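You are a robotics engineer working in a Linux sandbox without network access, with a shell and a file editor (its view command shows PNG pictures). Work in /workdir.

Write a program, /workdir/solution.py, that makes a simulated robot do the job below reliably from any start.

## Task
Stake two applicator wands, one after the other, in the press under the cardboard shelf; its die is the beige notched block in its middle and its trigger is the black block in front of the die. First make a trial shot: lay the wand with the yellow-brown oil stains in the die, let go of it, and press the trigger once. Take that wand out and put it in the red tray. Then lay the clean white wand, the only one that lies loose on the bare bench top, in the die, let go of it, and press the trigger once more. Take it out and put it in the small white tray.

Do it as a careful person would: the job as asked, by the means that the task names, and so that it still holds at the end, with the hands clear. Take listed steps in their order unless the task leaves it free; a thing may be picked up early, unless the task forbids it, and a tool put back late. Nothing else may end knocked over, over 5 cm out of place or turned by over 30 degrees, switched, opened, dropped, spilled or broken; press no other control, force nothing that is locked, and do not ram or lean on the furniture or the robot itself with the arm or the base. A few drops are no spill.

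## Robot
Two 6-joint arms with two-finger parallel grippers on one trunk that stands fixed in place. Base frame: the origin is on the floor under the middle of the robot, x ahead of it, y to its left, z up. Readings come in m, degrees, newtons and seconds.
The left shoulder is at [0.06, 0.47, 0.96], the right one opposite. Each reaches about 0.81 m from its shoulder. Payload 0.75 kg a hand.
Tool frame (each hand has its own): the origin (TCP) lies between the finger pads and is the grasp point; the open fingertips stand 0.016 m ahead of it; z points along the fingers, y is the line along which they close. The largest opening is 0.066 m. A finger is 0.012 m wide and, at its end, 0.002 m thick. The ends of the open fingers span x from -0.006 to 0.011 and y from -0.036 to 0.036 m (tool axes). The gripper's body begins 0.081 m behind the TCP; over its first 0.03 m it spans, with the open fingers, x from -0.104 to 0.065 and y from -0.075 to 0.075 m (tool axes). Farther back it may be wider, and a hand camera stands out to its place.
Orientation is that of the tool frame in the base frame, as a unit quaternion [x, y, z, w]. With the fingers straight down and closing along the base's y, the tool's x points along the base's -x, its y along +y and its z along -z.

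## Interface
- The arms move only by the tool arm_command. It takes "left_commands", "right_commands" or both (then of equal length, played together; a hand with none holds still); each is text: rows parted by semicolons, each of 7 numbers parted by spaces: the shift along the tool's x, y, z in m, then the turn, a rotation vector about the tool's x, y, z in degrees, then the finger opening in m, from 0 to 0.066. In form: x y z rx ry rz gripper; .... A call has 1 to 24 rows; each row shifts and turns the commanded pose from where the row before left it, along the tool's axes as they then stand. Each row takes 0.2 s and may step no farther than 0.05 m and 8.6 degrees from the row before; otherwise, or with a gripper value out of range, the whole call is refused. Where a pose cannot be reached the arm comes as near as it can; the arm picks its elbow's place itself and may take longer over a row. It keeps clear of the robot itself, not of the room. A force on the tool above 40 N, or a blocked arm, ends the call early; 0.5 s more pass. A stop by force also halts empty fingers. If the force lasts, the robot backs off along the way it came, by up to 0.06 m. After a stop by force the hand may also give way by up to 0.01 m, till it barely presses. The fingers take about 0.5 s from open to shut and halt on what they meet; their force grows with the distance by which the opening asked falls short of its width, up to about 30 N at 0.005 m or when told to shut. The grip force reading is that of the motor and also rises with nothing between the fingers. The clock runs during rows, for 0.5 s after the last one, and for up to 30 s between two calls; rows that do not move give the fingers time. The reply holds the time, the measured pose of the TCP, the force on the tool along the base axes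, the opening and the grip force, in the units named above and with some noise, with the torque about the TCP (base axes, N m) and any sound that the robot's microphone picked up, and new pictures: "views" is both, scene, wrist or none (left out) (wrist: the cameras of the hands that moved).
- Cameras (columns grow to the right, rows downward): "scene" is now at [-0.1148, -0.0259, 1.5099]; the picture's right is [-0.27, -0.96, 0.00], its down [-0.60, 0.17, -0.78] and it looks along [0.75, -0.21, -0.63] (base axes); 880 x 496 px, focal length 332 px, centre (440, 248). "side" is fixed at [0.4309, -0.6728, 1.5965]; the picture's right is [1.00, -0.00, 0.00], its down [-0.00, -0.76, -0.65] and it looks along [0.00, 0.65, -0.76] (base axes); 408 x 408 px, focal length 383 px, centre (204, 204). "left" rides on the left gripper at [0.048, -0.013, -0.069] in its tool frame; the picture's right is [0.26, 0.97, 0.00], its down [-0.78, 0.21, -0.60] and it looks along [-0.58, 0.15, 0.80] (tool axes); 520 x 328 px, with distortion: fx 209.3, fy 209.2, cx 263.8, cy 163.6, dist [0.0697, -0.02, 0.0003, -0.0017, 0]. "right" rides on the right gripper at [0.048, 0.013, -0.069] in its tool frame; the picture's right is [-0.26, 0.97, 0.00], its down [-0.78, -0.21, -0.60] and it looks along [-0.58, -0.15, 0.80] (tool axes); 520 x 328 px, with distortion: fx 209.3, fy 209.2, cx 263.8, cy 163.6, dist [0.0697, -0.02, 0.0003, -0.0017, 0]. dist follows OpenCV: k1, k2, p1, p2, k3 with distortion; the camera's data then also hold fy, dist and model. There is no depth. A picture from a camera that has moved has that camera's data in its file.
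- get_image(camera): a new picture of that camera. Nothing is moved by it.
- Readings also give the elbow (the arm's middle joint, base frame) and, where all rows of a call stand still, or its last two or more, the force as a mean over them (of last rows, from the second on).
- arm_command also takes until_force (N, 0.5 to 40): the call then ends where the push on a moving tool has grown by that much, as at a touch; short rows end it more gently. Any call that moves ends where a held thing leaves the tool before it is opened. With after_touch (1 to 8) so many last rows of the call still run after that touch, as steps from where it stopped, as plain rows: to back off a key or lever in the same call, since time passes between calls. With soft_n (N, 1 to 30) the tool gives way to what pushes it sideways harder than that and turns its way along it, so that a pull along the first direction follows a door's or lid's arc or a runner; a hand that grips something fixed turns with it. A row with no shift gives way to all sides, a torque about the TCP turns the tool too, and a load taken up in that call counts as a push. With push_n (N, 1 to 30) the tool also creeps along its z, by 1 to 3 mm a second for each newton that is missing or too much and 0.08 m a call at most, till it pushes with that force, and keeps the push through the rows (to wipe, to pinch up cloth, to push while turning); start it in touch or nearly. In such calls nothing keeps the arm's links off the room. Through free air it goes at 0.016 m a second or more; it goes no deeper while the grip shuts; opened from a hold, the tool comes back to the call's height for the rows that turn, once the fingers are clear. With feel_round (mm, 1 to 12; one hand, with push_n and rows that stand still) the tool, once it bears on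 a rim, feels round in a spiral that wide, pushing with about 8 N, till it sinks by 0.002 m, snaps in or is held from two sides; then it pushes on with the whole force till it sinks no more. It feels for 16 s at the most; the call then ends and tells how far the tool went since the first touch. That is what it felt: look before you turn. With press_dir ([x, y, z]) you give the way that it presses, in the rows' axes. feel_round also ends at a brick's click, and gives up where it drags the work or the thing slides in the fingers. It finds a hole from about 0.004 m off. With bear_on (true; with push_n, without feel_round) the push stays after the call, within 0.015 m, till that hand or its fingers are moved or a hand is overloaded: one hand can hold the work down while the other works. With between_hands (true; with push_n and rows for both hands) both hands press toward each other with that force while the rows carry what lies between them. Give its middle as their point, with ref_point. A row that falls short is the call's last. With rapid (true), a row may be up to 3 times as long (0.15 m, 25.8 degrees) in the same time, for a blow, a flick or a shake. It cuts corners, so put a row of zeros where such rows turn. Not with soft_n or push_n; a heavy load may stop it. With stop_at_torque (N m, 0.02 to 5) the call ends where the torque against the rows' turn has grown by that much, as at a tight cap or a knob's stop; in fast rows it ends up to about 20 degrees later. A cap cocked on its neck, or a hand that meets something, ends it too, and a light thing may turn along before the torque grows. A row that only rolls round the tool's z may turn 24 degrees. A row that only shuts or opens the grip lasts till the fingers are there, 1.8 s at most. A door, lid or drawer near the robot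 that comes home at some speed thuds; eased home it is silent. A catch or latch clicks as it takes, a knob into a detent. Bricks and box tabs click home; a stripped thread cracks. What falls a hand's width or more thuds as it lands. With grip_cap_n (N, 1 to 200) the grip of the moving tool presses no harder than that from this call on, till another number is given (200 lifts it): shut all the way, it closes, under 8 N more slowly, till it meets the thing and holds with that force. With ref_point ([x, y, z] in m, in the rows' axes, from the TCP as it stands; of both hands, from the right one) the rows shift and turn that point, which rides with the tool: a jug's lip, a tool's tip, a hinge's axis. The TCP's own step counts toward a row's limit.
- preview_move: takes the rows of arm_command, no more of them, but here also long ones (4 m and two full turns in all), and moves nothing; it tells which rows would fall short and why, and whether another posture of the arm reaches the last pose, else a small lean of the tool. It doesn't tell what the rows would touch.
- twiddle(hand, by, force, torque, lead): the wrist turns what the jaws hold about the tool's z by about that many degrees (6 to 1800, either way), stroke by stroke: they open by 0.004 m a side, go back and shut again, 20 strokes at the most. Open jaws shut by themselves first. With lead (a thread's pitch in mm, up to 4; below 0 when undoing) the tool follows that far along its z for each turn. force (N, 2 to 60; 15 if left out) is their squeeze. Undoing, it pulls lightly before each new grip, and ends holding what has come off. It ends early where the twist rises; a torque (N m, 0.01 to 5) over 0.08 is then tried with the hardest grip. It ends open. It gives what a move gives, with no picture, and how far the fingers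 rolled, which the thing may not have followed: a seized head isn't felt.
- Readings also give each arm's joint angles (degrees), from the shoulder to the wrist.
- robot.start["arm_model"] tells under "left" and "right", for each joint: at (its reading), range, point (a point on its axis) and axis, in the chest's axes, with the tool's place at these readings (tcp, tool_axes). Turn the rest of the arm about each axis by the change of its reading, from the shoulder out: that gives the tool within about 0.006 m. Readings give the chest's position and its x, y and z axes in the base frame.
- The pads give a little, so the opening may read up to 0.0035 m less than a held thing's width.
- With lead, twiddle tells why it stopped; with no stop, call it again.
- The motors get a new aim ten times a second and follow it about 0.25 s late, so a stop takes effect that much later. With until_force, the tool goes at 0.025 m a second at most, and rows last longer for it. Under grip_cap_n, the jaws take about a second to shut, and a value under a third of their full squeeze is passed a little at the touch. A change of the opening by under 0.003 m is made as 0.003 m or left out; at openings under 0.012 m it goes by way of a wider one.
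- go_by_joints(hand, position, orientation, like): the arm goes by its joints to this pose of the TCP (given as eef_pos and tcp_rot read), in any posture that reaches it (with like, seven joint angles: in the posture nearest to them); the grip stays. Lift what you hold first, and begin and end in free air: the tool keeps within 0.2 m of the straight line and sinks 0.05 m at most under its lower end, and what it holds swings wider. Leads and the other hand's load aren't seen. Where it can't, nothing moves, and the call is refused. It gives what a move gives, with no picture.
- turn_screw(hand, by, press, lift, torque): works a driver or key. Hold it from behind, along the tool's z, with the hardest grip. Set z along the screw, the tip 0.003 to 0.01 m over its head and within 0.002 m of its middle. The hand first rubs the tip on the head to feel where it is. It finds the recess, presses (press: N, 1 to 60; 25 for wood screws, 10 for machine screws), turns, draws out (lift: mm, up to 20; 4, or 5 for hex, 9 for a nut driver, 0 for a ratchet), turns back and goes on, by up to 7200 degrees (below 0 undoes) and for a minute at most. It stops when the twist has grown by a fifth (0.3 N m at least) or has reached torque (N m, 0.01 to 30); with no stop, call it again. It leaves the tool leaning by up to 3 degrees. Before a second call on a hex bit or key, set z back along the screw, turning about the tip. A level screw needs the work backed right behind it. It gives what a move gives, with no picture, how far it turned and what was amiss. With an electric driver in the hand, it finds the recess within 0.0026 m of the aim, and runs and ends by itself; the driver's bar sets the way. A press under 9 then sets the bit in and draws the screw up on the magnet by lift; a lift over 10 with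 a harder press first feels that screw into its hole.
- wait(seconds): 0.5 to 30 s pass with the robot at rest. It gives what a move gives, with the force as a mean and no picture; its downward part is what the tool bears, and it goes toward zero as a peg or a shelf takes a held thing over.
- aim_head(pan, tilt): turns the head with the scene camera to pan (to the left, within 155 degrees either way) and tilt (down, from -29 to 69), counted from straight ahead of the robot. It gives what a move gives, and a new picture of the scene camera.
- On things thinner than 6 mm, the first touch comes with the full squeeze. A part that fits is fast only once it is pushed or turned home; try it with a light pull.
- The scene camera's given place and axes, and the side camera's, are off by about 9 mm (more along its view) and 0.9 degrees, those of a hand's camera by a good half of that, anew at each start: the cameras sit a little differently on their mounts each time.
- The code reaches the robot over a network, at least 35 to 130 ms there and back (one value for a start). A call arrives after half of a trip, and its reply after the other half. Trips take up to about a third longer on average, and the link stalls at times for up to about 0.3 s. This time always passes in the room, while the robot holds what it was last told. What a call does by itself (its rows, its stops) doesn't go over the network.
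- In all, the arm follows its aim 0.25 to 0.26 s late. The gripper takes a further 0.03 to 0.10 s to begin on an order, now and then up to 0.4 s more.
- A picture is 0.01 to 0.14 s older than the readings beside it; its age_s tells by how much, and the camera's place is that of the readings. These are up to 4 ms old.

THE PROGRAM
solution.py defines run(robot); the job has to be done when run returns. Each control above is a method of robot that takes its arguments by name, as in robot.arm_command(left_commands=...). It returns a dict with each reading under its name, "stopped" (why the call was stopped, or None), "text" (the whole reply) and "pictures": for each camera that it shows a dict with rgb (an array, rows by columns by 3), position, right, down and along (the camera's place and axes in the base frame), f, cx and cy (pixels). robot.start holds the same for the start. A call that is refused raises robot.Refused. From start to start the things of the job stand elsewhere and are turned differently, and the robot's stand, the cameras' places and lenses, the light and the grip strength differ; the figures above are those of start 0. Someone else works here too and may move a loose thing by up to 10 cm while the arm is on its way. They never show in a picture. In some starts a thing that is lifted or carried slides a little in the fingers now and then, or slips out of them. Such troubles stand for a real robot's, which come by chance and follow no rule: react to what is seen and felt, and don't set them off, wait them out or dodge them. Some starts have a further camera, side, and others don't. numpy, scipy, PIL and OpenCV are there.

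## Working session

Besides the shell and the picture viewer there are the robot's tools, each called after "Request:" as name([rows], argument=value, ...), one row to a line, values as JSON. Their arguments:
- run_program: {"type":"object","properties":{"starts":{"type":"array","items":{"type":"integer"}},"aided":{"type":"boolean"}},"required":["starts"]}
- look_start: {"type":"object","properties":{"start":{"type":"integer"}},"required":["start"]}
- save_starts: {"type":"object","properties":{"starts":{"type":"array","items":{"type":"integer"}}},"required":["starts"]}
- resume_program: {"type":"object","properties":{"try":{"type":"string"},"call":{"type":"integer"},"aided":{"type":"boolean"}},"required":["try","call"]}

Start 0 reads:
time: 0.0
left_eef_pos: [0.3285, 0.1325, 1.0462]
left_tcp_rot: [0.001, 1.0, 0.005, -0.003]
left_contact_force: [-0.3, 0.5, -0.3]
left_wrist_torque: [-0.07, -0.04, -0.02]
left_opening: 0.0659
left_grip_force: 0.0
left_joint angles: [51.5, 14.7, 0.0, 73.2, 0.0, 92.8, 51.4]
left_elbow: [0.1432, 0.365, 1.2351]
right_eef_pos: [0.2676, -0.1128, 1.0757]
right_tcp_rot: [0.0, 1.0, -0.005, -0.003]
right_contact_force: [0.6, 1.4, 0.7]
right_wrist_torque: [-0.05, 0.01, 0.0]
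right_opening: 0.0659
right_grip_force: 0.1
right_joint angles: [59.9, 11.3, 0.0, 72.4, 0.0, 97.0, 59.8]
right_elbow: [0.1189, -0.3689, 1.242]
chest position: [0.0, -0.0, 0.9601]
chest axes: [[1.0, -0.0002, 0.0], [0.0002, 1.0, 0.0], [0.0, 0.0, 1.0]]
head pan, tilt: [-15.7, 38.9]
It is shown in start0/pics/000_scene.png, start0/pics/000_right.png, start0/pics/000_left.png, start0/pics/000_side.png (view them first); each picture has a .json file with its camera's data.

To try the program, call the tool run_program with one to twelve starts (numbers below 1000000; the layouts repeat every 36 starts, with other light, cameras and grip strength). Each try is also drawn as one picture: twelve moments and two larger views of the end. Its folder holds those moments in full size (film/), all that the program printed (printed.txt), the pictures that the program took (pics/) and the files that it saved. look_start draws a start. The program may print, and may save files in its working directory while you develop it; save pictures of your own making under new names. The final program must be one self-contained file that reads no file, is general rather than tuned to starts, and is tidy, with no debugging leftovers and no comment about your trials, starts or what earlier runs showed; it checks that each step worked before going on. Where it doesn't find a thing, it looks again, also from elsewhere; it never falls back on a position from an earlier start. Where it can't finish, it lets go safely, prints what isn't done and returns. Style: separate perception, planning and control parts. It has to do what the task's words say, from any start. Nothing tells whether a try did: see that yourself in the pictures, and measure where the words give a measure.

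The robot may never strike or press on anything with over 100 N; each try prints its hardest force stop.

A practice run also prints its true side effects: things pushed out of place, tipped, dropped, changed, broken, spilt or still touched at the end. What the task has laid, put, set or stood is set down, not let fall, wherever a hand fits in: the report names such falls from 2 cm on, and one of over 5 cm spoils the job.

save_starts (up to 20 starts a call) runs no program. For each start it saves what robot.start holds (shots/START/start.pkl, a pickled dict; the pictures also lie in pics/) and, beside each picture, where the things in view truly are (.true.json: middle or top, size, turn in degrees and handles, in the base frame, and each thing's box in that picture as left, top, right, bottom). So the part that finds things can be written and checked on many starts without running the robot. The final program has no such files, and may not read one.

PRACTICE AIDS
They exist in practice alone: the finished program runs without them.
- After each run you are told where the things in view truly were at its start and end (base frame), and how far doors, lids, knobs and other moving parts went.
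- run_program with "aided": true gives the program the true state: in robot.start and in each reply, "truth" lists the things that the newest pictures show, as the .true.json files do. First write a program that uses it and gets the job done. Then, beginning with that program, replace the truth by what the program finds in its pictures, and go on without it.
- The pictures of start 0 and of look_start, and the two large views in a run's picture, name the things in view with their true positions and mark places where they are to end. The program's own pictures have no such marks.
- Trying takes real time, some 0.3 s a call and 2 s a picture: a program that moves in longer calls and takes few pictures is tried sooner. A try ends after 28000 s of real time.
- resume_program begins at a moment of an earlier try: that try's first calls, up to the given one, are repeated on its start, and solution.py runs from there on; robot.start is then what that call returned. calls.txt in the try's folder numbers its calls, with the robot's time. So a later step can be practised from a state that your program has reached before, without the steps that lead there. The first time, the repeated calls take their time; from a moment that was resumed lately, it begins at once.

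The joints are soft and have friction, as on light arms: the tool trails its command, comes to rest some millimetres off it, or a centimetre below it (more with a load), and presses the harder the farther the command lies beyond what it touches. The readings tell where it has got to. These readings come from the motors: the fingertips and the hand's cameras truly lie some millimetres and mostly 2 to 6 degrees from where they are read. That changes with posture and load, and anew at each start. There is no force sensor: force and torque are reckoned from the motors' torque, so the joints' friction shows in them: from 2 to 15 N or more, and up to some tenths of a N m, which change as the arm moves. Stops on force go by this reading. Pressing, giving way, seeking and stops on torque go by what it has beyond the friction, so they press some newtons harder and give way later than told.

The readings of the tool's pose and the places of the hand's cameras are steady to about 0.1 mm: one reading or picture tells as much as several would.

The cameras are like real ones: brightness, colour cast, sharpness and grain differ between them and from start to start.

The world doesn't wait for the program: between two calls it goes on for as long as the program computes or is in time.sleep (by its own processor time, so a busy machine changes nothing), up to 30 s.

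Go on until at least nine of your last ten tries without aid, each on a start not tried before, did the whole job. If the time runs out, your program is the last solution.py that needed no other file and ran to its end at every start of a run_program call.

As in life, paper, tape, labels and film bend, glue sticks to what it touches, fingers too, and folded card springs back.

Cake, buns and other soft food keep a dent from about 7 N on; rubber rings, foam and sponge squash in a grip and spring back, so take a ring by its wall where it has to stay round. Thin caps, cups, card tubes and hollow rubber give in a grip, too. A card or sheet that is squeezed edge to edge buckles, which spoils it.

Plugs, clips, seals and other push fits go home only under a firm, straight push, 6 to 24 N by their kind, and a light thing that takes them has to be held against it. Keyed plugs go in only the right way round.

```bash
cd /workdir; ls -laR . | head -60; cat start0/pics/*.json
```

```text
.:
total 16
drwxr-xr-x  4 agent agent 4096 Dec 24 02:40 .
drwxr-xr-x 22 root  root  4096 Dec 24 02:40 ..
drwxr-xr-x  2 agent agent 4096 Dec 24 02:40 pics
drwxr-xr-x  3 agent agent 4096 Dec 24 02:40 start0

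./pics:
total 8
drwxr-xr-x 2 agent agent 4096 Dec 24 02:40 .
drwxr-xr-x 4 agent agent 4096 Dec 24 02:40 ..

./start0:
total 12
drwxr-xr-x 3 agent agent 4096 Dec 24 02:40 .
drwxr-xr-x 4 agent agent 4096 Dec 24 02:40 ..
drwxr-xr-x 2 agent agent 4096 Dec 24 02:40 pics

./start0/pics:
total 1476
drwxr-xr-x 2 agent agent   4096 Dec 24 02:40 .
drwxr-xr-x 3 agent agent   4096 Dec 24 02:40 ..
-rw-r--r-- 1 agent agent    273 Jan  1  1970 000_left.json
-rw-r--r-- 1 agent agent 272251 Jan  1  1970 000_left.png
-rw-r--r-- 1 agent agent    277 Jan  1  1970 000_right.json
-rw-r--r-- 1 agent agent 246519 Jan  1  1970 000_right.png
-rw-r--r-- 1 agent agent    199 Jan  1  1970 000_scene.json
-rw-r--r-- 1 agent agent 688212 Jan  1  1970 000_scene.png
-rw-r--r-- 1 agent agent    196 Jan  1  1970 000_side.json
-rw-r--r-- 1 agent agent 269175 Jan  1  1970 000_side.png
{"position": [0.2814, 0.1198, 1.1163], "right": [-0.2543, 0.967, 0.0132], "down": [0.7804, 0.197, 0.5935], "along": [0.5714, 0.1613, -0.8047], "f": 209.3, "cx": 263.8, "cy": 163.6, "fy": 209.2, "dist": [0.0697, -0.02, 0.0003, -0.0017, 0], "model": "radial", "age_s": 0.128}{"position": [0.2204, -0.0995, 1.1444], "right": [0.2566, 0.9664, -0.0093], "down": [0.7787, -0.201, 0.5943], "along": [0.5724, -0.1597, -0.8042], "f": 209.3, "cx": 263.8, "cy": 163.6, "fy": 209.2, "dist": [0.0697, -0.02, 0.0003, -0.0017, 0], "model": "radial", "age_s": 0.105}{"position": [-0.1148, -0.0259, 1.5099], "right": [-0.2711, -0.9626, 0.0], "down": [-0.6043, 0.1702, -0.7784], "along": [0.7492, -0.211, -0.6278], "f": 331.6, "cx": 440.0, "cy": 248.0, "age_s": 0.13}{"position": [0.4309, -0.6728, 1.5965], "right": [1.0, -0.0037, 0.0], "down": [-0.0028, -0.7605, -0.6493], "along": [0.0024, 0.6493, -0.7605], "f": 382.9, "cx": 204.0, "cy": 204.0, "age_s": 0.123}
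```

View /workdir/start0/pics/000_scene.png

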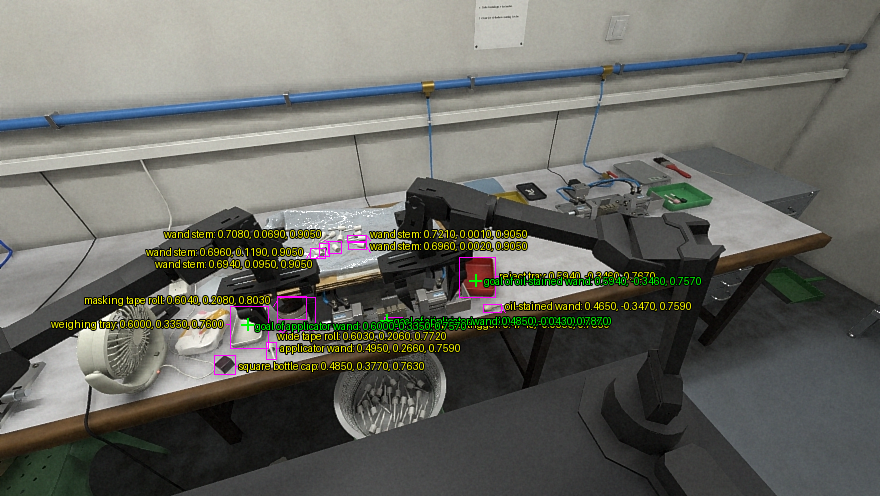

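View /workdir/start0/pics/000_right.png

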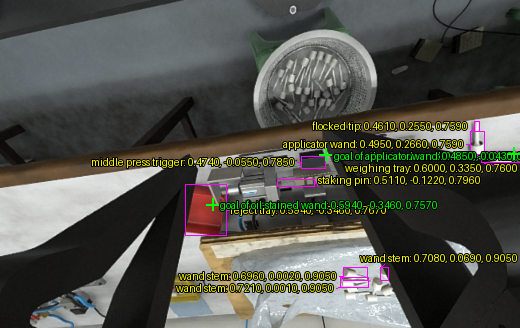

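View /workdir/start0/pics/000_left.png

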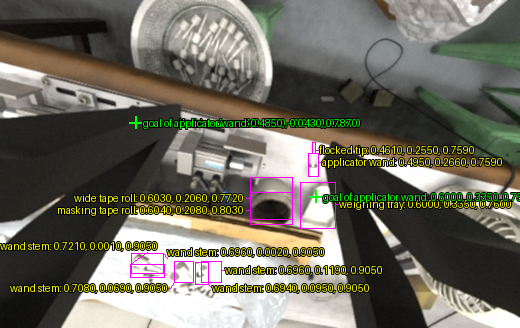

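View /workdir/start0/pics/000_side.png

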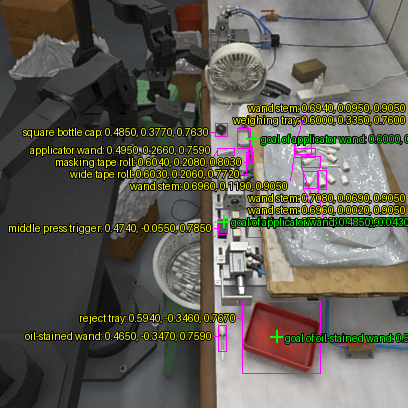

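Request:
save_starts(starts=[0,1,2,3,4,5,6,7,8,9,10,11,12,13,14,15,16,17])

```text
shots/0: start.pkl, pics/000_scene.true.json, pics/000_right.true.json, pics/000_left.true.json, pics/000_side.true.json
shots/1: start.pkl, pics/000_scene.true.json, pics/000_right.true.json, pics/000_left.true.json, pics/000_side.true.json
shots/2: start.pkl, pics/000_scene.true.json, pics/000_right.true.json, pics/000_left.true.json, pics/000_side.true.json
shots/3: start.pkl, pics/000_scene.true.json, pics/000_right.true.json, pics/000_left.true.json, pics/000_side.true.json
shots/4: start.pkl, pics/000_scene.true.json, pics/000_right.true.json, pics/000_left.true.json, pics/000_side.true.json
shots/5: start.pkl, pics/000_scene.true.json, pics/000_right.true.json, pics/000_left.true.json, pics/000_side.true.json
shots/6: start.pkl, pics/000_scene.true.json, pics/000_right.true.json, pics/000_left.true.json, pics/000_side.true.json
shots/7: start.pkl, pics/000_scene.true.json, pics/000_right.true.json, pics/000_left.true.json, pics/000_side.true.json
shots/8: start.pkl, pics/000_scene.true.json, pics/000_right.true.json, pics/000_left.true.json, pics/000_side.true.json
shots/9: start.pkl, pics/000_scene.true.json, pics/000_right.true.json, pics/000_left.true.json, pics/000_side.true.json
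shots/10: start.pkl, pics/000_scene.true.json, pics/000_right.true.json, pics/000_left.true.json, pics/000_side.true.json
shots/11: start.pkl, pics/000_scene.true.json, pics/000_right.true.json, pics/000_left.true.json, pics/000_side.true.json
shots/12: start.pkl, pics/000_scene.true.json, pics/000_right.true.json, pics/000_left.true.json, pics/000_side.true.json
shots/13: start.pkl, pics/000_scene.true.json, pics/000_right.true.json, pics/000_left.true.json, pics/000_side.true.json
shots/14: start.pkl, pics/000_scene.true.json, pics/000_right.true.json, pics/000_left.true.json, pics/000_side.true.json
shots/15: start.pkl, pics/000_scene.true.json, pics/000_right.true.json, pics/000_left.true.json, pics/000_side.true.json
shots/16: start.pkl, pics/000_scene.true.json, pics/000_right.true.json, pics/000_left.true.json, pics/000_side.true.json
shots/17: start.pkl, pics/000_scene.true.json, pics/000_right.true.json, pics/000_left.true.json, pics/000_side.true.json
```

```bash
cd /workdir; ls -R shots | head -40; nproc; free -g; python3 -c "import cv2, numpy, scipy; print(cv2.__version__, numpy.__version__, scipy.__version__)"; pip list 2>/dev/null
```

```text
shots:
0
1
10
11
12
13
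14
15
16
17
2
3
4
5
6
7
8
9

shots/0:
pics
start.pkl

shots/0/pics:
000_left.json
000_left.png
000_left.true.json
000_right.json
000_right.png
000_right.true.json
000_scene.json
000_scene.png
000_scene.true.json
000_side.json
000_side.png
000_side.true.json

shots/1:
pics
2
               total        used        free      shared  buff/cache   available
Mem:               3           0           3           0           0           3
Swap:              0           0           0
4.12.0 2.3.5 1.16.1
```

```bash
cd /workdir; cat shots/0/pics/000_scene.true.json; echo; cat shots/0/pics/000_right.true.json; echo; python3 -c "
import pickle
d=pickle.load(open('shots/0/start.pkl','rb'))
for k,v in d.items():
    if k=='pictures':
        for c,p in v.items(): print(c,{a:(b if a!='rgb' else b.shape) for a,b in p.items()})
    else: print(k, v)
"
```

```text
{"time_s": 0.0, "things": [{"name": "oil-stained wand", "centre": [0.465, -0.347, 0.759], "size": [0.018, 0.018, 0.054], "yaw": 0.0, "tilt": 90, "foot_top_z": [0.747, 0.77], "box": [483, 304, 501, 312]}, {"name": "middle press die", "top": [0.485, -0.043, 0.787], "size": [0.021, 0.058], "yaw": -90.0}, {"name": "middle press trigger", "centre": [0.474, -0.055, 0.785], "moves": "slides", "axis": [0.0, 0.0, -1.0], "now": -0.0, "shut_open": [0.0, 0.003], "box": [384, 317, 402, 328]}, {"name": "reject tray", "centre": [0.594, -0.346, 0.767], "size": [0.15, 0.11, 0.035], "yaw": 159.0, "tilt": 0, "foot_top_z": [0.75, 0.785], "box": [459, 257, 495, 297]}, {"name": "applicator wand", "centre": [0.495, 0.266, 0.759], "size": [0.018, 0.018, 0.054], "yaw": -71.0, "tilt": 90, "foot_top_z": [0.747, 0.77], "box": [266, 342, 276, 359]}, {"name": "weighing tray", "centre": [0.6, 0.335, 0.76], "size": [0.125, 0.08, 0.02], "yaw": 0.0, "tilt":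 0, "foot_top_z": [0.75, 0.77], "box": [230, 306, 268, 348]}, {"name": "flocked tip", "centre": [0.461, 0.255, 0.759], "size": [0.006, 0.005, 0.028], "yaw": -71.0, "tilt": 90, "foot_top_z": [0.755, 0.762]}, {"name": "staking pin", "centre": [0.511, -0.122, 0.796], "moves": "slides", "axis": [0.0, 1.0, 0.0], "now": -0.0, "shut_open": [0.0, 0.006]}, {"name": "masking tape roll", "centre": [0.604, 0.208, 0.803], "size": [0.087, 0.085, 0.018], "yaw": -20.0, "tilt": 0, "foot_top_z": [0.794, 0.812], "box": [277, 296, 306, 319]}, {"name": "wand stem", "centre": [0.696, 0.119, 0.905], "size": [0.018, 0.018, 0.054], "yaw": 128.0, "tilt": 90, "foot_top_z": [0.893, 0.916], "box": [310, 248, 325, 258]}, {"name": "wide tape roll", "centre": [0.603, 0.206, 0.772], "size": [0.092, 0.09, 0.044], "yaw": -70.0, "tilt": 0, "foot_top_z": [0.75, 0.794], "box": [277, 297, 315, 330]}, {"name": "wand stem", "centre": [0.708, 0.069, 0.905], "size": [0.018, 0.018, 0.054], "yaw": 118.0, "tilt": 90, "foot_top_z": [0.893, 0.916], "box": [328, 241, 341, 253]}, {"name": "square bottle cap", "centre": [0.485, 0.377, 0.763], "size": [0.031, 0.027, 0.026], "yaw": -42.0, "tilt": 0, "foot_top_z": [0.75, 0.776], "box": [214, 355, 235, 374]}, {"name": "wand stem", "centre": [0.694, 0.095, 0.905], "size": [0.018, 0.018, 0.054], "yaw": -72.0, "tilt": 90, "foot_top_z": [0.893, 0.916], "box": [319, 243, 329, 256]}, {"name": "wand stem", "centre": [0.696, 0.002, 0.905], "size": [0.018, 0.018, 0.054], "yaw": 146.0, "tilt": 90, "foot_top_z": [0.893, 0.916], "box": [348, 241, 366, 249]}, {"name": "wand stem", "centre": [0.721, 0.001, 0.905], "size": [0.018, 0.018, 0.054], "yaw": 178.0, "tilt": 90, "foot_top_z": [0.893, 0.916], "box": [347, 235, 366, 242]}]}
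{"time_s": 0.0, "things": [{"name": "oil-stained wand", "centre": [0.465, -0.347, 0.759], "size": [0.018, 0.018, 0.054], "yaw": 0.0, "tilt": 90, "foot_top_z": [0.747, 0.77]}, {"name": "middle press die", "top": [0.485, -0.043, 0.787], "size": [0.021, 0.058], "yaw": -90.0}, {"name": "middle press trigger", "centre": [0.474, -0.055, 0.785], "moves": "slides", "axis": [0.0, 0.0, -1.0], "now": -0.0, "shut_open": [0.0, 0.003], "box": [301, 156, 325, 168]}, {"name": "reject tray", "centre": [0.594, -0.346, 0.767], "size": [0.15, 0.11, 0.035], "yaw": 159.0, "tilt": 0, "foot_top_z": [0.75, 0.785], "box": [185, 184, 226, 235]}, {"name": "applicator wand", "centre": [0.495, 0.266, 0.759], "size": [0.018, 0.018, 0.054], "yaw": -71.0, "tilt": 90, "foot_top_z": [0.747, 0.77], "box": [470, 131, 484, 154]}, {"name": "weighing tray", "centre": [0.6, 0.335, 0.76], "size": [0.125, 0.08, 0.02], "yaw": 0.0, "tilt": 0, "foot_top_z": [0.75, 0.77], "box": [481, 151, 533, 162]}, {"name": "flocked tip", "centre": [0.461, 0.255, 0.759], "size": [0.006, 0.005, 0.028], "yaw": -71.0, "tilt": 90, "foot_top_z": [0.755, 0.762], "box": [474, 121, 479, 131]}, {"name": "staking pin", "centre": [0.511, -0.122, 0.796], "moves": "slides", "axis": [0.0, 1.0, 0.0], "now": -0.0, "shut_open": [0.0, 0.006], "box": [277, 179, 314, 186]}, {"name": "masking tape roll", "centre": [0.604, 0.208, 0.803], "size": [0.087, 0.085, 0.018], "yaw": -20.0, "tilt": 0, "foot_top_z": [0.794, 0.812]}, {"name": "wand stem", "centre": [0.696, 0.119, 0.905], "size": [0.018, 0.018, 0.054], "yaw": 128.0, "tilt": 90, "foot_top_z": [0.893, 0.916]}, {"name": "wide tape roll", "centre": [0.603, 0.206, 0.772], "size": [0.092, 0.09, 0.044], "yaw": -70.0, "tilt": 0, "foot_top_z": [0.75, 0.794]}, {"name": "wand stem", "centre": [0.708, 0.069,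 0.905], "size": [0.018, 0.018, 0.054], "yaw": 118.0, "tilt": 90, "foot_top_z": [0.893, 0.916], "box": [380, 267, 388, 280]}, {"name": "square bottle cap", "centre": [0.485, 0.377, 0.763], "size": [0.031, 0.027, 0.026], "yaw": -42.0, "tilt": 0, "foot_top_z": [0.75, 0.776]}, {"name": "wand stem", "centre": [0.694, 0.095, 0.905], "size": [0.018, 0.018, 0.054], "yaw": -72.0, "tilt": 90, "foot_top_z": [0.893, 0.916]}, {"name": "wand stem", "centre": [0.696, 0.002, 0.905], "size": [0.018, 0.018, 0.054], "yaw": 146.0, "tilt": 90, "foot_top_z": [0.893, 0.916], "box": [343, 267, 367, 280]}, {"name": "wand stem", "centre": [0.721, 0.001, 0.905], "size": [0.018, 0.018, 0.054], "yaw": 178.0, "tilt": 90, "foot_top_z": [0.893, 0.916], "box": [340, 277, 368, 287]}]}
stopped None
text time: 0.0
left_eef_pos: [0.3285, 0.1325, 1.0462]
left_tcp_rot: [0.001, 1.0, 0.005, -0.003]
left_contact_force: [-0.3, 0.5, -0.3]
left_wrist_torque: [-0.07, -0.04, -0.02]
left_opening: 0.0659
left_grip_force: 0.0
left_joint angles: [51.5, 14.7, 0.0, 73.2, 0.0, 92.8, 51.4]
left_elbow: [0.1432, 0.365, 1.2351]
right_eef_pos: [0.2676, -0.1128, 1.0757]
right_tcp_rot: [0.0, 1.0, -0.005, -0.003]
right_contact_force: [0.6, 1.4, 0.7]
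right_wrist_torque: [-0.05, 0.01, 0.0]
right_opening: 0.0659
right_grip_force: 0.1
right_joint angles: [59.9, 11.3, 0.0, 72.4, 0.0, 97.0, 59.8]
right_elbow: [0.1189, -0.3689, 1.242]
chest position: [0.0, -0.0, 0.9601]
chest axes: [[1.0, -0.0002, 0.0], [0.0002, 1.0, 0.0], [0.0, 0.0, 1.0]]
head pan, tilt: [-15.7, 38.9]
time 0.0
left_eef_pos [0.3285, 0.1325, 1.0462]
left_tcp_rot [0.001, 1.0, 0.005, -0.003]
left_contact_force [-0.3, 0.5, -0.3]
left_wrist_torque [-0.07, -0.04, -0.02]
left_opening 0.0659
left_grip_force 0.0
left_joint angles [51.5, 14.7, 0.0, 73.2, 0.0, 92.8, 51.4]
left_elbow [0.1432, 0.365, 1.2351]
right_eef_pos [0.2676, -0.1128, 1.0757]
right_tcp_rot [0.0, 1.0, -0.005, -0.003]
right_contact_force [0.6, 1.4, 0.7]
right_wrist_torque [-0.05, 0.01, 0.0]
right_opening 0.0659
right_grip_force 0.1
right_joint angles [59.9, 11.3, 0.0, 72.4, 0.0, 97.0, 59.8]
right_elbow [0.1189, -0.3689, 1.242]
chest position [0.0, -0.0, 0.9601]
chest axes [[1.0, -0.0002, 0.0], [0.0002, 1.0, 0.0], [0.0, 0.0, 1.0]]
head pan, tilt [-15.7, 38.9]
scene {'position': array([-0.1148, -0.0259,  1.5099]), 'right': array([-0.2711, -0.9626,  0.    ]), 'down': array([-0.6043,  0.1702, -0.7784]), 'along': array([ 0.7492, -0.211 , -0.6278]), 'f': 331.6, 'cx': 440.0, 'cy': 248.0, 'age_s': 0.13, 'rgb': (496, 880, 3)}
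right {'position': array([ 0.2204, -0.0995,  1.1444]), 'right': array([ 0.2566,  0.9664, -0.0093]), 'down': array([ 0.7787, -0.201 ,  0.5943]), 'along': array([ 0.5724, -0.1597, -0.8042]), 'f': 209.3, 'cx': 263.8, 'cy': 163.6, 'fy': 209.2, 'dist': array([ 0.0697, -0.02  ,  0.0003, -0.0017,  0.    ]), 'model': 'radial', 'age_s': 0.105, 'rgb': (328, 520, 3)}
left {'position': array([0.2814, 0.1198, 1.1163]), 'right': array([-0.2543,  0.967 ,  0.0132]), 'down': array([0.7804, 0.197 , 0.5935]), 'along': array([ 0.5714,  0.1613, -0.8047]), 'f': 209.3, 'cx': 263.8, 'cy': 163.6, 'fy': 209.2, 'dist': array([ 0.0697, -0.02  ,  0.0003, -0.0017,  0.    ]), 'model': 'radial', 'age_s': 0.128, 'rgb': (328, 520, 3)}
side {'position': array([ 0.4309, -0.6728,  1.5965]), 'right': array([ 1.    , -0.0037,  0.    ]), 'down': array([-0.0028, -0.7605, -0.6493]), 'along': array([ 0.0024,  0.6493, -0.7605]), 'f': 382.9, 'cx': 204.0, 'cy': 204.0, 'age_s': 0.123, 'rgb': (408, 408, 3)}
arm_model {'left': {'at': [51.5, 14.75, 0.0, 73.16, -0.01, 92.82, 51.38], 'range': [[-175.0, 175.0], [-104.0, 70.0], [0.0, 0.0], [2.0, 178.0], [-175.0, 175.0], [-105.0, 126.0], [-175.0, 175.0]], 'point': [[0.06, 0.47, -0.0481], [0.06, 0.47, 0.0], [0.06, 0.47, 0.0], [0.1434, 0.3652, 0.275], [0.2678, 0.2088, 0.2823], [0.33, 0.1305, 0.2859], [0.3292, 0.1316, 0.1812]], 'axis': [[0.0, 0.0, -1.0], [0.7826, 0.6225, 0.0], [0.0, 0.0, 0.0], [0.7826, 0.6225, 0.0], [-0.6221, 0.7821, -0.0366], [0.7826, 0.6225, 0.0001], [0.0077, -0.0099, 0.9999]], 'slides': [False, False, False, False, False, False, False], 'tcp': [0.3285, 0.1325, 0.0862], 'tool_axes': [[-1.0, 0.0013, 0.0069], [0.0014, 1.0, 0.0099], [-0.0069, 0.0099, -0.9999]]}, 'right': {'at': [59.86, 11.32, 0.0, 72.38, 0.0, 96.99, 59.82], 'range': [[-175.0, 175.0], [-104.0, 70.0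], [0.0, 0.0], [2.0, 178.0], [-175.0, 175.0], [-105.0, 126.0], [-175.0, 175.0]], 'point': [[0.06, -0.47, -0.048], [0.06, -0.47, 0.0], [0.06, -0.47, 0.0], [0.1189, -0.3686, 0.2825], [0.2187, -0.1967, 0.3045], [0.2686, -0.1107, 0.3154], [0.268, -0.1118, 0.2107]], 'axis': [[0.0, 0.0, 1.0], [-0.8648, 0.5022, 0.0], [0.0, 0.0, 0.0], [-0.8648, 0.5022, 0.0], [0.4991, 0.8595, 0.1099], [-0.8648, 0.5022, 0.0], [-0.006, -0.0102, -0.9999]], 'slides': [False, False, False, False, False, False, False], 'tcp': [0.2675, -0.1128, 0.1157], 'tool_axes': [[-1.0, 0.0001, 0.0052], [0.0001, 0.9999, -0.0102], [-0.0052, -0.0102, -0.9999]]}}
```

Request:
save_starts(starts=[18,19,20,21,22,23,24,25,26,27,28,29,30,31,32,33,34,35])

```text
shots/18: start.pkl, pics/000_scene.true.json, pics/000_right.true.json, pics/000_left.true.json, pics/000_side.true.json
shots/19: start.pkl, pics/000_scene.true.json, pics/000_right.true.json, pics/000_left.true.json, pics/000_side.true.json
shots/20: start.pkl, pics/000_scene.true.json, pics/000_right.true.json, pics/000_left.true.json, pics/000_side.true.json
shots/21: start.pkl, pics/000_scene.true.json, pics/000_right.true.json, pics/000_left.true.json, pics/000_side.true.json
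shots/22: start.pkl, pics/000_scene.true.json, pics/000_right.true.json, pics/000_left.true.json, pics/000_side.true.json
shots/23: start.pkl, pics/000_scene.true.json, pics/000_right.true.json, pics/000_left.true.json, pics/000_side.true.json
shots/24: start.pkl, pics/000_scene.true.json, pics/000_right.true.json, pics/000_left.true.json, pics/000_side.true.json
shots/25: start.pkl, pics/000_scene.true.json, pics/000_right.true.json, pics/000_left.true.json, pics/000_side.true.json
shots/26: start.pkl, pics/000_scene.true.json, pics/000_right.true.json, pics/000_left.true.json, pics/000_side.true.json
shots/27: start.pkl, pics/000_scene.true.json, pics/000_right.true.json, pics/000_left.true.json, pics/000_side.true.json
shots/28: start.pkl, pics/000_scene.true.json, pics/000_right.true.json, pics/000_left.true.json, pics/000_side.true.json
shots/29: start.pkl, pics/000_scene.true.json, pics/000_right.true.json, pics/000_left.true.json, pics/000_side.true.json
shots/30: start.pkl, pics/000_scene.true.json, pics/000_right.true.json, pics/000_left.true.json, pics/000_side.true.json
shots/31: start.pkl, pics/000_scene.true.json, pics/000_right.true.json, pics/000_left.true.json, pics/000_side.true.json
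shots/32: start.pkl, pics/000_scene.true.json, pics/000_right.true.json, pics/000_left.true.json, pics/000_side.true.json
shots/33: start.pkl, pics/000_scene.true.json, pics/000_right.true.json, pics/000_left.true.json, pics/000_side.true.json
shots/34: start.pkl, pics/000_scene.true.json, pics/000_right.true.json, pics/000_left.true.json, pics/000_side.true.json
shots/35: start.pkl, pics/000_scene.true.json, pics/000_right.true.json, pics/000_left.true.json, pics/000_side.true.json
```

View /workdir/shots/0/pics/000_scene.png

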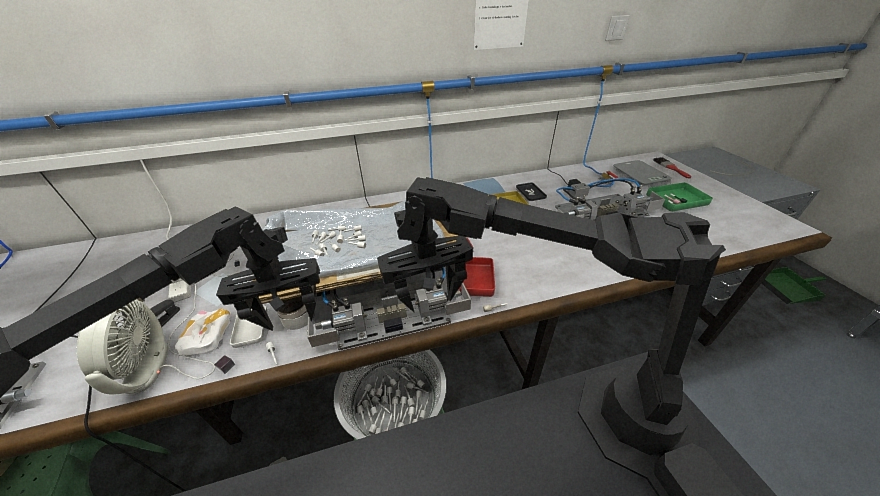

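```bash
cd /workdir; mkdir -p tmp; cat > tools_dump.py <<'E'
import json,glob,pickle
for s in range(36):
    th={}
    for f in glob.glob(f'shots/{s}/pics/*.true.json'):
        for t in json.load(open(f))['things']:
            if t['name']!='wand stem': th[t['name']]=t
    d=pickle.load(open(f'shots/{s}/start.pkl','rb'))
    def g(n):
        t=th.get(n)
        if not t: return '-'
        return f"{t.get('centre',t.get('top'))} {t.get('yaw','')}"
    print(s,'die',g('middle press die'),'trig',g('middle press trigger'),'| oil',g('oil-stained wand'),'| clean',g('applicator wand'),'| red',g('reject tray'),'| white',g('weighing tray'), list(d['pictures']), d['head pan, tilt'])
E
python3 tools_dump.py; python3 - <<'E'
import json,glob,collections
c=collections.Counter()
for s in range(36):
    n=set()
    for f in glob.glob(f'/workdir/shots/{s}/pics/*.true.json'):
        for t in json.load(open(f))['things']: n.add(t['name'])
    c.update(n)
print(c)
import cv2
im=cv2.imread('/workdir/shots/0/pics/000_scene.png')
cv2.imwrite('/workdir/tmp/z.png',cv2.resize(im[200:400,160:540],None,fx=4,fy=4,interpolation=cv2.INTER_CUBIC))
E
```

```text
0 die [0.485, -0.043, 0.787] -90.0 trig [0.474, -0.055, 0.785]  | oil [0.465, -0.347, 0.759] 0.0 | clean [0.495, 0.266, 0.759] -71.0 | red [0.594, -0.346, 0.767] 159.0 | white [0.6, 0.335, 0.76] 0.0 ['scene', 'right', 'left', 'side'] [-15.7, 38.9]
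1 die [0.485, -0.043, 0.787] -90.0 trig [0.474, -0.055, 0.785]  | oil [0.465, -0.347, 0.759] 0.0 | clean [0.495, 0.266, 0.759] -71.0 | red [0.658, -0.48, 0.767] -9.0 | white [0.6, 0.335, 0.76] 0.0 ['scene', 'right', 'left', 'side'] [-3.7, 50.1]
2 die [0.535, -0.043, 0.787] -90.0 trig [0.524, -0.055, 0.785]  | oil [0.515, -0.347, 0.759] 0.0 | clean [0.545, 0.266, 0.759] -71.0 | red [0.647, -0.484, 0.767] 63.0 | white [0.65, 0.335, 0.76] 0.0 ['scene', 'right', 'left', 'side'] [-4.4, 55.7]
3 die [0.535, 0.007, 0.787] -90.0 trig [0.524, -0.005, 0.785]  | oil [0.515, -0.297, 0.759] 0.0 | clean [0.544, 0.316, 0.759] -71.0 | red [0.656, -0.408, 0.767] 82.0 | white [0.65, 0.385, 0.76] 0.0 ['scene', 'right', 'left', 'side'] [-3.0, 43.8]
4 die [0.485, 0.057, 0.787] -90.0 trig [0.474, 0.045, 0.785]  | oil [0.465, -0.247, 0.759] 0.0 | clean [0.494, 0.366, 0.759] -71.0 | red [0.584, -0.36, 0.767] -56.0 | white [0.622, 0.421, 0.76] 180.0 ['scene', 'right', 'left', 'side'] [4.0, 43.4]
5 die [0.485, -0.043, 0.787] -90.0 trig [0.474, -0.055, 0.785]  | oil [0.465, -0.347, 0.759] 0.0 | clean [0.495, 0.266, 0.759] -71.0 | red [0.552, -0.441, 0.767] -83.0 | white [0.6, 0.335, 0.76] 0.0 ['scene', 'right', 'left', 'side'] [-15.0, 39.2]
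6 die [0.485, 0.007, 0.787] -90.0 trig [0.474, -0.005, 0.785]  | oil [0.465, -0.297, 0.759] 0.0 | clean [0.494, 0.316, 0.759] -71.0 | red [0.602, -0.394, 0.767] 112.0 | white [0.6, 0.385, 0.76] 0.0 ['scene', 'right', 'left', 'side'] [-2.2, 46.0]
7 die [0.485, -0.043, 0.787] -90.0 trig [0.474, -0.055, 0.785]  | oil [0.465, -0.347, 0.759] 0.0 | clean [0.494, 0.266, 0.759] -71.0 | red [0.612, -0.391, 0.767] 72.0 | white [0.6, 0.335, 0.76] 0.0 ['scene', 'right', 'left', 'side'] [-7.1, 49.2]
8 die [0.535, -0.043, 0.787] -90.0 trig [0.524, -0.055, 0.785]  | oil [0.515, -0.347, 0.759] 0.0 | clean [0.545, 0.266, 0.759] -71.0 | red [0.714, -0.452, 0.767] 142.0 | white [0.65, 0.335, 0.76] 0.0 ['scene', 'right', 'left', 'side'] [5.4, 58.8]
9 die [0.485, -0.043, 0.787] -90.0 trig [0.474, -0.055, 0.785]  | oil [0.465, -0.347, 0.759] 0.0 | clean [0.494, 0.266, 0.759] -71.0 | red [0.581, -0.401, 0.767] -30.0 | white [0.6, 0.335, 0.76] 0.0 ['scene', 'right', 'left', 'side'] [-13.9, 50.2]
10 die [0.485, -0.043, 0.787] -90.0 trig [0.474, -0.055, 0.785]  | oil [0.465, -0.347, 0.759] 0.0 | clean [0.494, 0.266, 0.759] -71.0 | red [0.563, -0.43, 0.767] 98.0 | white [0.6, 0.335, 0.76] 0.0 ['scene', 'right', 'left', 'side'] [4.6, 55.4]
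11 die [0.535, -0.093, 0.787] -90.0 trig [0.524, -0.105, 0.785]  | oil [0.515, -0.397, 0.759] 0.0 | clean [0.545, 0.216, 0.759] -71.0 | red [0.612, -0.439, 0.767] 84.0 | white [0.65, 0.285, 0.76] 0.0 ['scene', 'right', 'left', 'side'] [-19.8, 41.4]
12 die [0.485, -0.043, 0.787] -90.0 trig [0.474, -0.055, 0.785]  | oil [0.465, -0.347, 0.759] 0.0 | clean [0.495, 0.266, 0.759] -71.0 | red [0.579, -0.437, 0.767] -120.0 | white [0.6, 0.335, 0.76] 0.0 ['scene', 'right', 'left', 'side'] [-2.5, 48.8]
13 die [0.535, -0.093, 0.787] -90.0 trig [0.524, -0.105, 0.785]  | oil [0.515, -0.397, 0.759] 0.0 | clean [0.545, 0.216, 0.759] -71.0 | red [0.627, -0.394, 0.767] -1.0 | white [0.65, 0.285, 0.76] 0.0 ['scene', 'right', 'left', 'side'] [0.0, 35.2]
14 die [0.485, -0.043, 0.787] -90.0 trig [0.474, -0.055, 0.785]  | oil [0.465, -0.347, 0.759] 0.0 | clean [0.495, 0.266, 0.759] -71.0 | red [0.623, -0.435, 0.767] 64.0 | white [0.618, 0.326, 0.76] 174.0 ['scene', 'right', 'left', 'side'] [7.2, 44.7]
15 die [0.535, 0.007, 0.787] -90.0 trig [0.524, -0.005, 0.785]  | oil [0.515, -0.297, 0.759] 0.0 | clean [0.545, 0.316, 0.759] -71.0 | red [0.716, -0.408, 0.767] 14.0 | white [0.65, 0.385, 0.76] 0.0 ['scene', 'right', 'left', 'side'] [-15.6, 53.8]
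16 die [0.485, -0.043, 0.787] -90.0 trig [0.474, -0.055, 0.785]  | oil [0.465, -0.347, 0.759] 0.0 | clean [0.495, 0.266, 0.759] -71.0 | red [0.569, -0.374, 0.767] 93.0 | white [0.6, 0.335, 0.76] 0.0 ['scene', 'right', 'left', 'side'] [-11.8, 53.7]
17 die [0.535, 0.007, 0.787] -90.0 trig [0.524, -0.005, 0.785]  | oil [0.515, -0.297, 0.759] 0.0 | clean [0.545, 0.316, 0.759] -71.0 | red [0.682, -0.401, 0.767] 176.0 | white [0.65, 0.385, 0.76] 0.0 ['scene', 'right', 'left', 'side'] [2.1, 56.2]
18 die [0.485, 0.007, 0.787] -90.0 trig [0.474, -0.005, 0.785]  | oil [0.465, -0.297, 0.759] 0.0 | clean [0.494, 0.316, 0.759] -71.0 | red [0.569, -0.415, 0.767] -70.0 | white [0.6, 0.372, 0.76] -179.0 ['scene', 'right', 'left', 'side'] [-13.1, 43.8]
19 die [0.485, -0.043, 0.787] -90.0 trig [0.474, -0.055, 0.785]  | oil [0.465, -0.347, 0.759] 0.0 | clean [0.495, 0.266, 0.759] -71.0 | red [0.635, -0.352, 0.767] 81.0 | white [0.6, 0.335, 0.76] 0.0 ['scene', 'right', 'left', 'side'] [-12.9, 53.6]
20 die [0.535, -0.043, 0.787] -90.0 trig [0.524, -0.055, 0.785]  | oil [0.515, -0.347, 0.759] 0.0 | clean [0.545, 0.266, 0.759] -71.0 | red [0.672, -0.481, 0.767] 8.0 | white [0.65, 0.335, 0.76] 0.0 ['scene', 'right', 'left', 'side'] [-14.4, 51.2]
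21 die [0.485, -0.043, 0.787] -90.0 trig [0.474, -0.055, 0.785]  | oil [0.465, -0.347, 0.759] 0.0 | clean [0.495, 0.266, 0.759] -71.0 | red [0.617, -0.434, 0.767] -3.0 | white [0.6, 0.335, 0.76] 0.0 ['scene', 'right', 'left', 'side'] [9.3, 56.0]
22 die [0.535, -0.043, 0.787] -90.0 trig [0.524, -0.055, 0.785]  | oil [0.515, -0.347, 0.759] 0.0 | clean [0.545, 0.266, 0.759] -71.0 | red [0.609, -0.352, 0.767] -77.0 | white [0.65, 0.335, 0.76] 0.0 ['scene', 'right', 'left', 'side'] [10.2, 43.9]
23 die [0.485, -0.043, 0.787] -90.0 trig [0.474, -0.055, 0.785]  | oil [0.465, -0.347, 0.759] 0.0 | clean [0.495, 0.266, 0.759] -71.0 | red [0.556, -0.486, 0.767] -16.0 | white [0.6, 0.335, 0.76] 0.0 ['scene', 'right', 'left', 'side'] [-8.3, 39.1]
24 die [0.485, -0.043, 0.787] -90.0 trig [0.474, -0.055, 0.785]  | oil [0.465, -0.347, 0.759] 0.0 | clean [0.494, 0.266, 0.759] -71.0 | red [0.629, -0.419, 0.767] 39.0 | white [0.6, 0.335, 0.76] 0.0 ['scene', 'right', 'left', 'side'] [12.8, 47.5]
25 die [0.485, -0.043, 0.787] -90.0 trig [0.474, -0.055, 0.785]  | oil [0.465, -0.347, 0.759] 0.0 | clean [0.495, 0.266, 0.759] -71.0 | red [0.663, -0.481, 0.767] -86.0 | white [0.6, 0.335, 0.76] 0.0 ['scene', 'right', 'left', 'side'] [8.3, 56.1]
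26 die [0.485, 0.007, 0.787] -90.0 trig [0.474, -0.005, 0.785]  | oil [0.465, -0.297, 0.759] 0.0 | clean [0.495, 0.316, 0.759] -71.0 | red [0.561, -0.348, 0.767] 99.0 | white [0.6, 0.385, 0.76] 0.0 ['scene', 'right', 'left', 'side'] [4.6, 50.0]
27 die [0.485, 0.007, 0.787] -90.0 trig [0.474, -0.005, 0.785]  | oil [0.465, -0.297, 0.759] 0.0 | clean [0.494, 0.316, 0.759] -71.0 | red [0.588, -0.399, 0.767] -78.0 | white [0.6, 0.385, 0.76] 0.0 ['scene', 'right', 'left', 'side'] [2.1, 38.7]
28 die [0.485, 0.007, 0.787] -90.0 trig [0.474, -0.005, 0.785]  | oil [0.465, -0.297, 0.759] 0.0 | clean [0.494, 0.316, 0.759] -71.0 | red [0.574, -0.428, 0.767] 9.0 | white [0.652, 0.375, 0.76] -6.0 ['scene', 'right', 'left', 'side'] [8.2, 54.5]
29 die [0.485, 0.007, 0.787] -90.0 trig [0.474, -0.005, 0.785]  | oil [0.465, -0.297, 0.759] 0.0 | clean [0.494, 0.316, 0.759] -71.0 | red [0.579, -0.33, 0.767] -23.0 | white [0.6, 0.385, 0.76] 0.0 ['scene', 'right', 'left', 'side'] [0.3, 45.6]
30 die [0.535, -0.043, 0.787] -90.0 trig [0.524, -0.055, 0.785]  | oil [0.515, -0.347, 0.759] 0.0 | clean [0.545, 0.266, 0.759] -71.0 | red [0.619, -0.45, 0.767] 80.0 | white [0.65, 0.335, 0.76] 0.0 ['scene', 'right', 'left', 'side'] [-2.6, 53.3]
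31 die [0.535, -0.093, 0.787] -90.0 trig [0.524, -0.105, 0.785]  | oil [0.515, -0.397, 0.759] 0.0 | clean [0.545, 0.216, 0.759] -71.0 | red [0.644, -0.401, 0.767] 146.0 | white [0.65, 0.285, 0.76] 0.0 ['scene', 'right', 'left', 'side'] [-1.0, 55.0]
32 die [0.535, 0.007, 0.787] -90.0 trig [0.524, -0.005, 0.785]  | oil [0.515, -0.297, 0.759] 0.0 | clean [0.545, 0.316, 0.759] -71.0 | red [0.629, -0.424, 0.767] 80.0 | white [0.65, 0.385, 0.76] 0.0 ['scene', 'right', 'left', 'side'] [0.6, 32.1]
33 die [0.485, 0.057, 0.787] -90.0 trig [0.474, 0.045, 0.785]  | oil [0.465, -0.247, 0.759] 0.0 | clean [0.494, 0.366, 0.759] -71.0 | red [0.625, -0.29, 0.767] -167.0 | white [0.6, 0.435, 0.76] 0.0 ['scene', 'right', 'left', 'side'] [14.4, 47.2]
34 die [0.485, -0.043, 0.787] -90.0 trig [0.474, -0.055, 0.785]  | oil [0.465, -0.347, 0.759] 0.0 | clean [0.495, 0.266, 0.759] -71.0 | red [0.607, -0.369, 0.767] 119.0 | white [0.618, 0.334, 0.76] 3.0 ['scene', 'right', 'left', 'side'] [0.0, 34.6]
35 die [0.535, 0.007, 0.787] -90.0 trig [0.524, -0.005, 0.785]  | oil [0.515, -0.297, 0.759] 0.0 | clean [0.545, 0.316, 0.759] -71.0 | red [0.656, -0.373, 0.767] 4.0 | white [0.65, 0.385, 0.76] 0.0 ['scene', 'right', 'left', 'side'] [-8.9, 42.7]
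Counter({'middle press die': 36, 'staking pin': 36, 'reject tray': 36, 'middle press trigger': 36, 'applicator wand': 36, 'weighing tray': 36, 'oil-stained wand': 36, 'wand stem': 31, 'flocked tip': 31, 'masking tape roll': 30, 'wide tape roll': 29, 'square bottle cap': 18, 'plastic bag': 4, 'middle press air lever': 1, 'cardboard sheet': 1})
```

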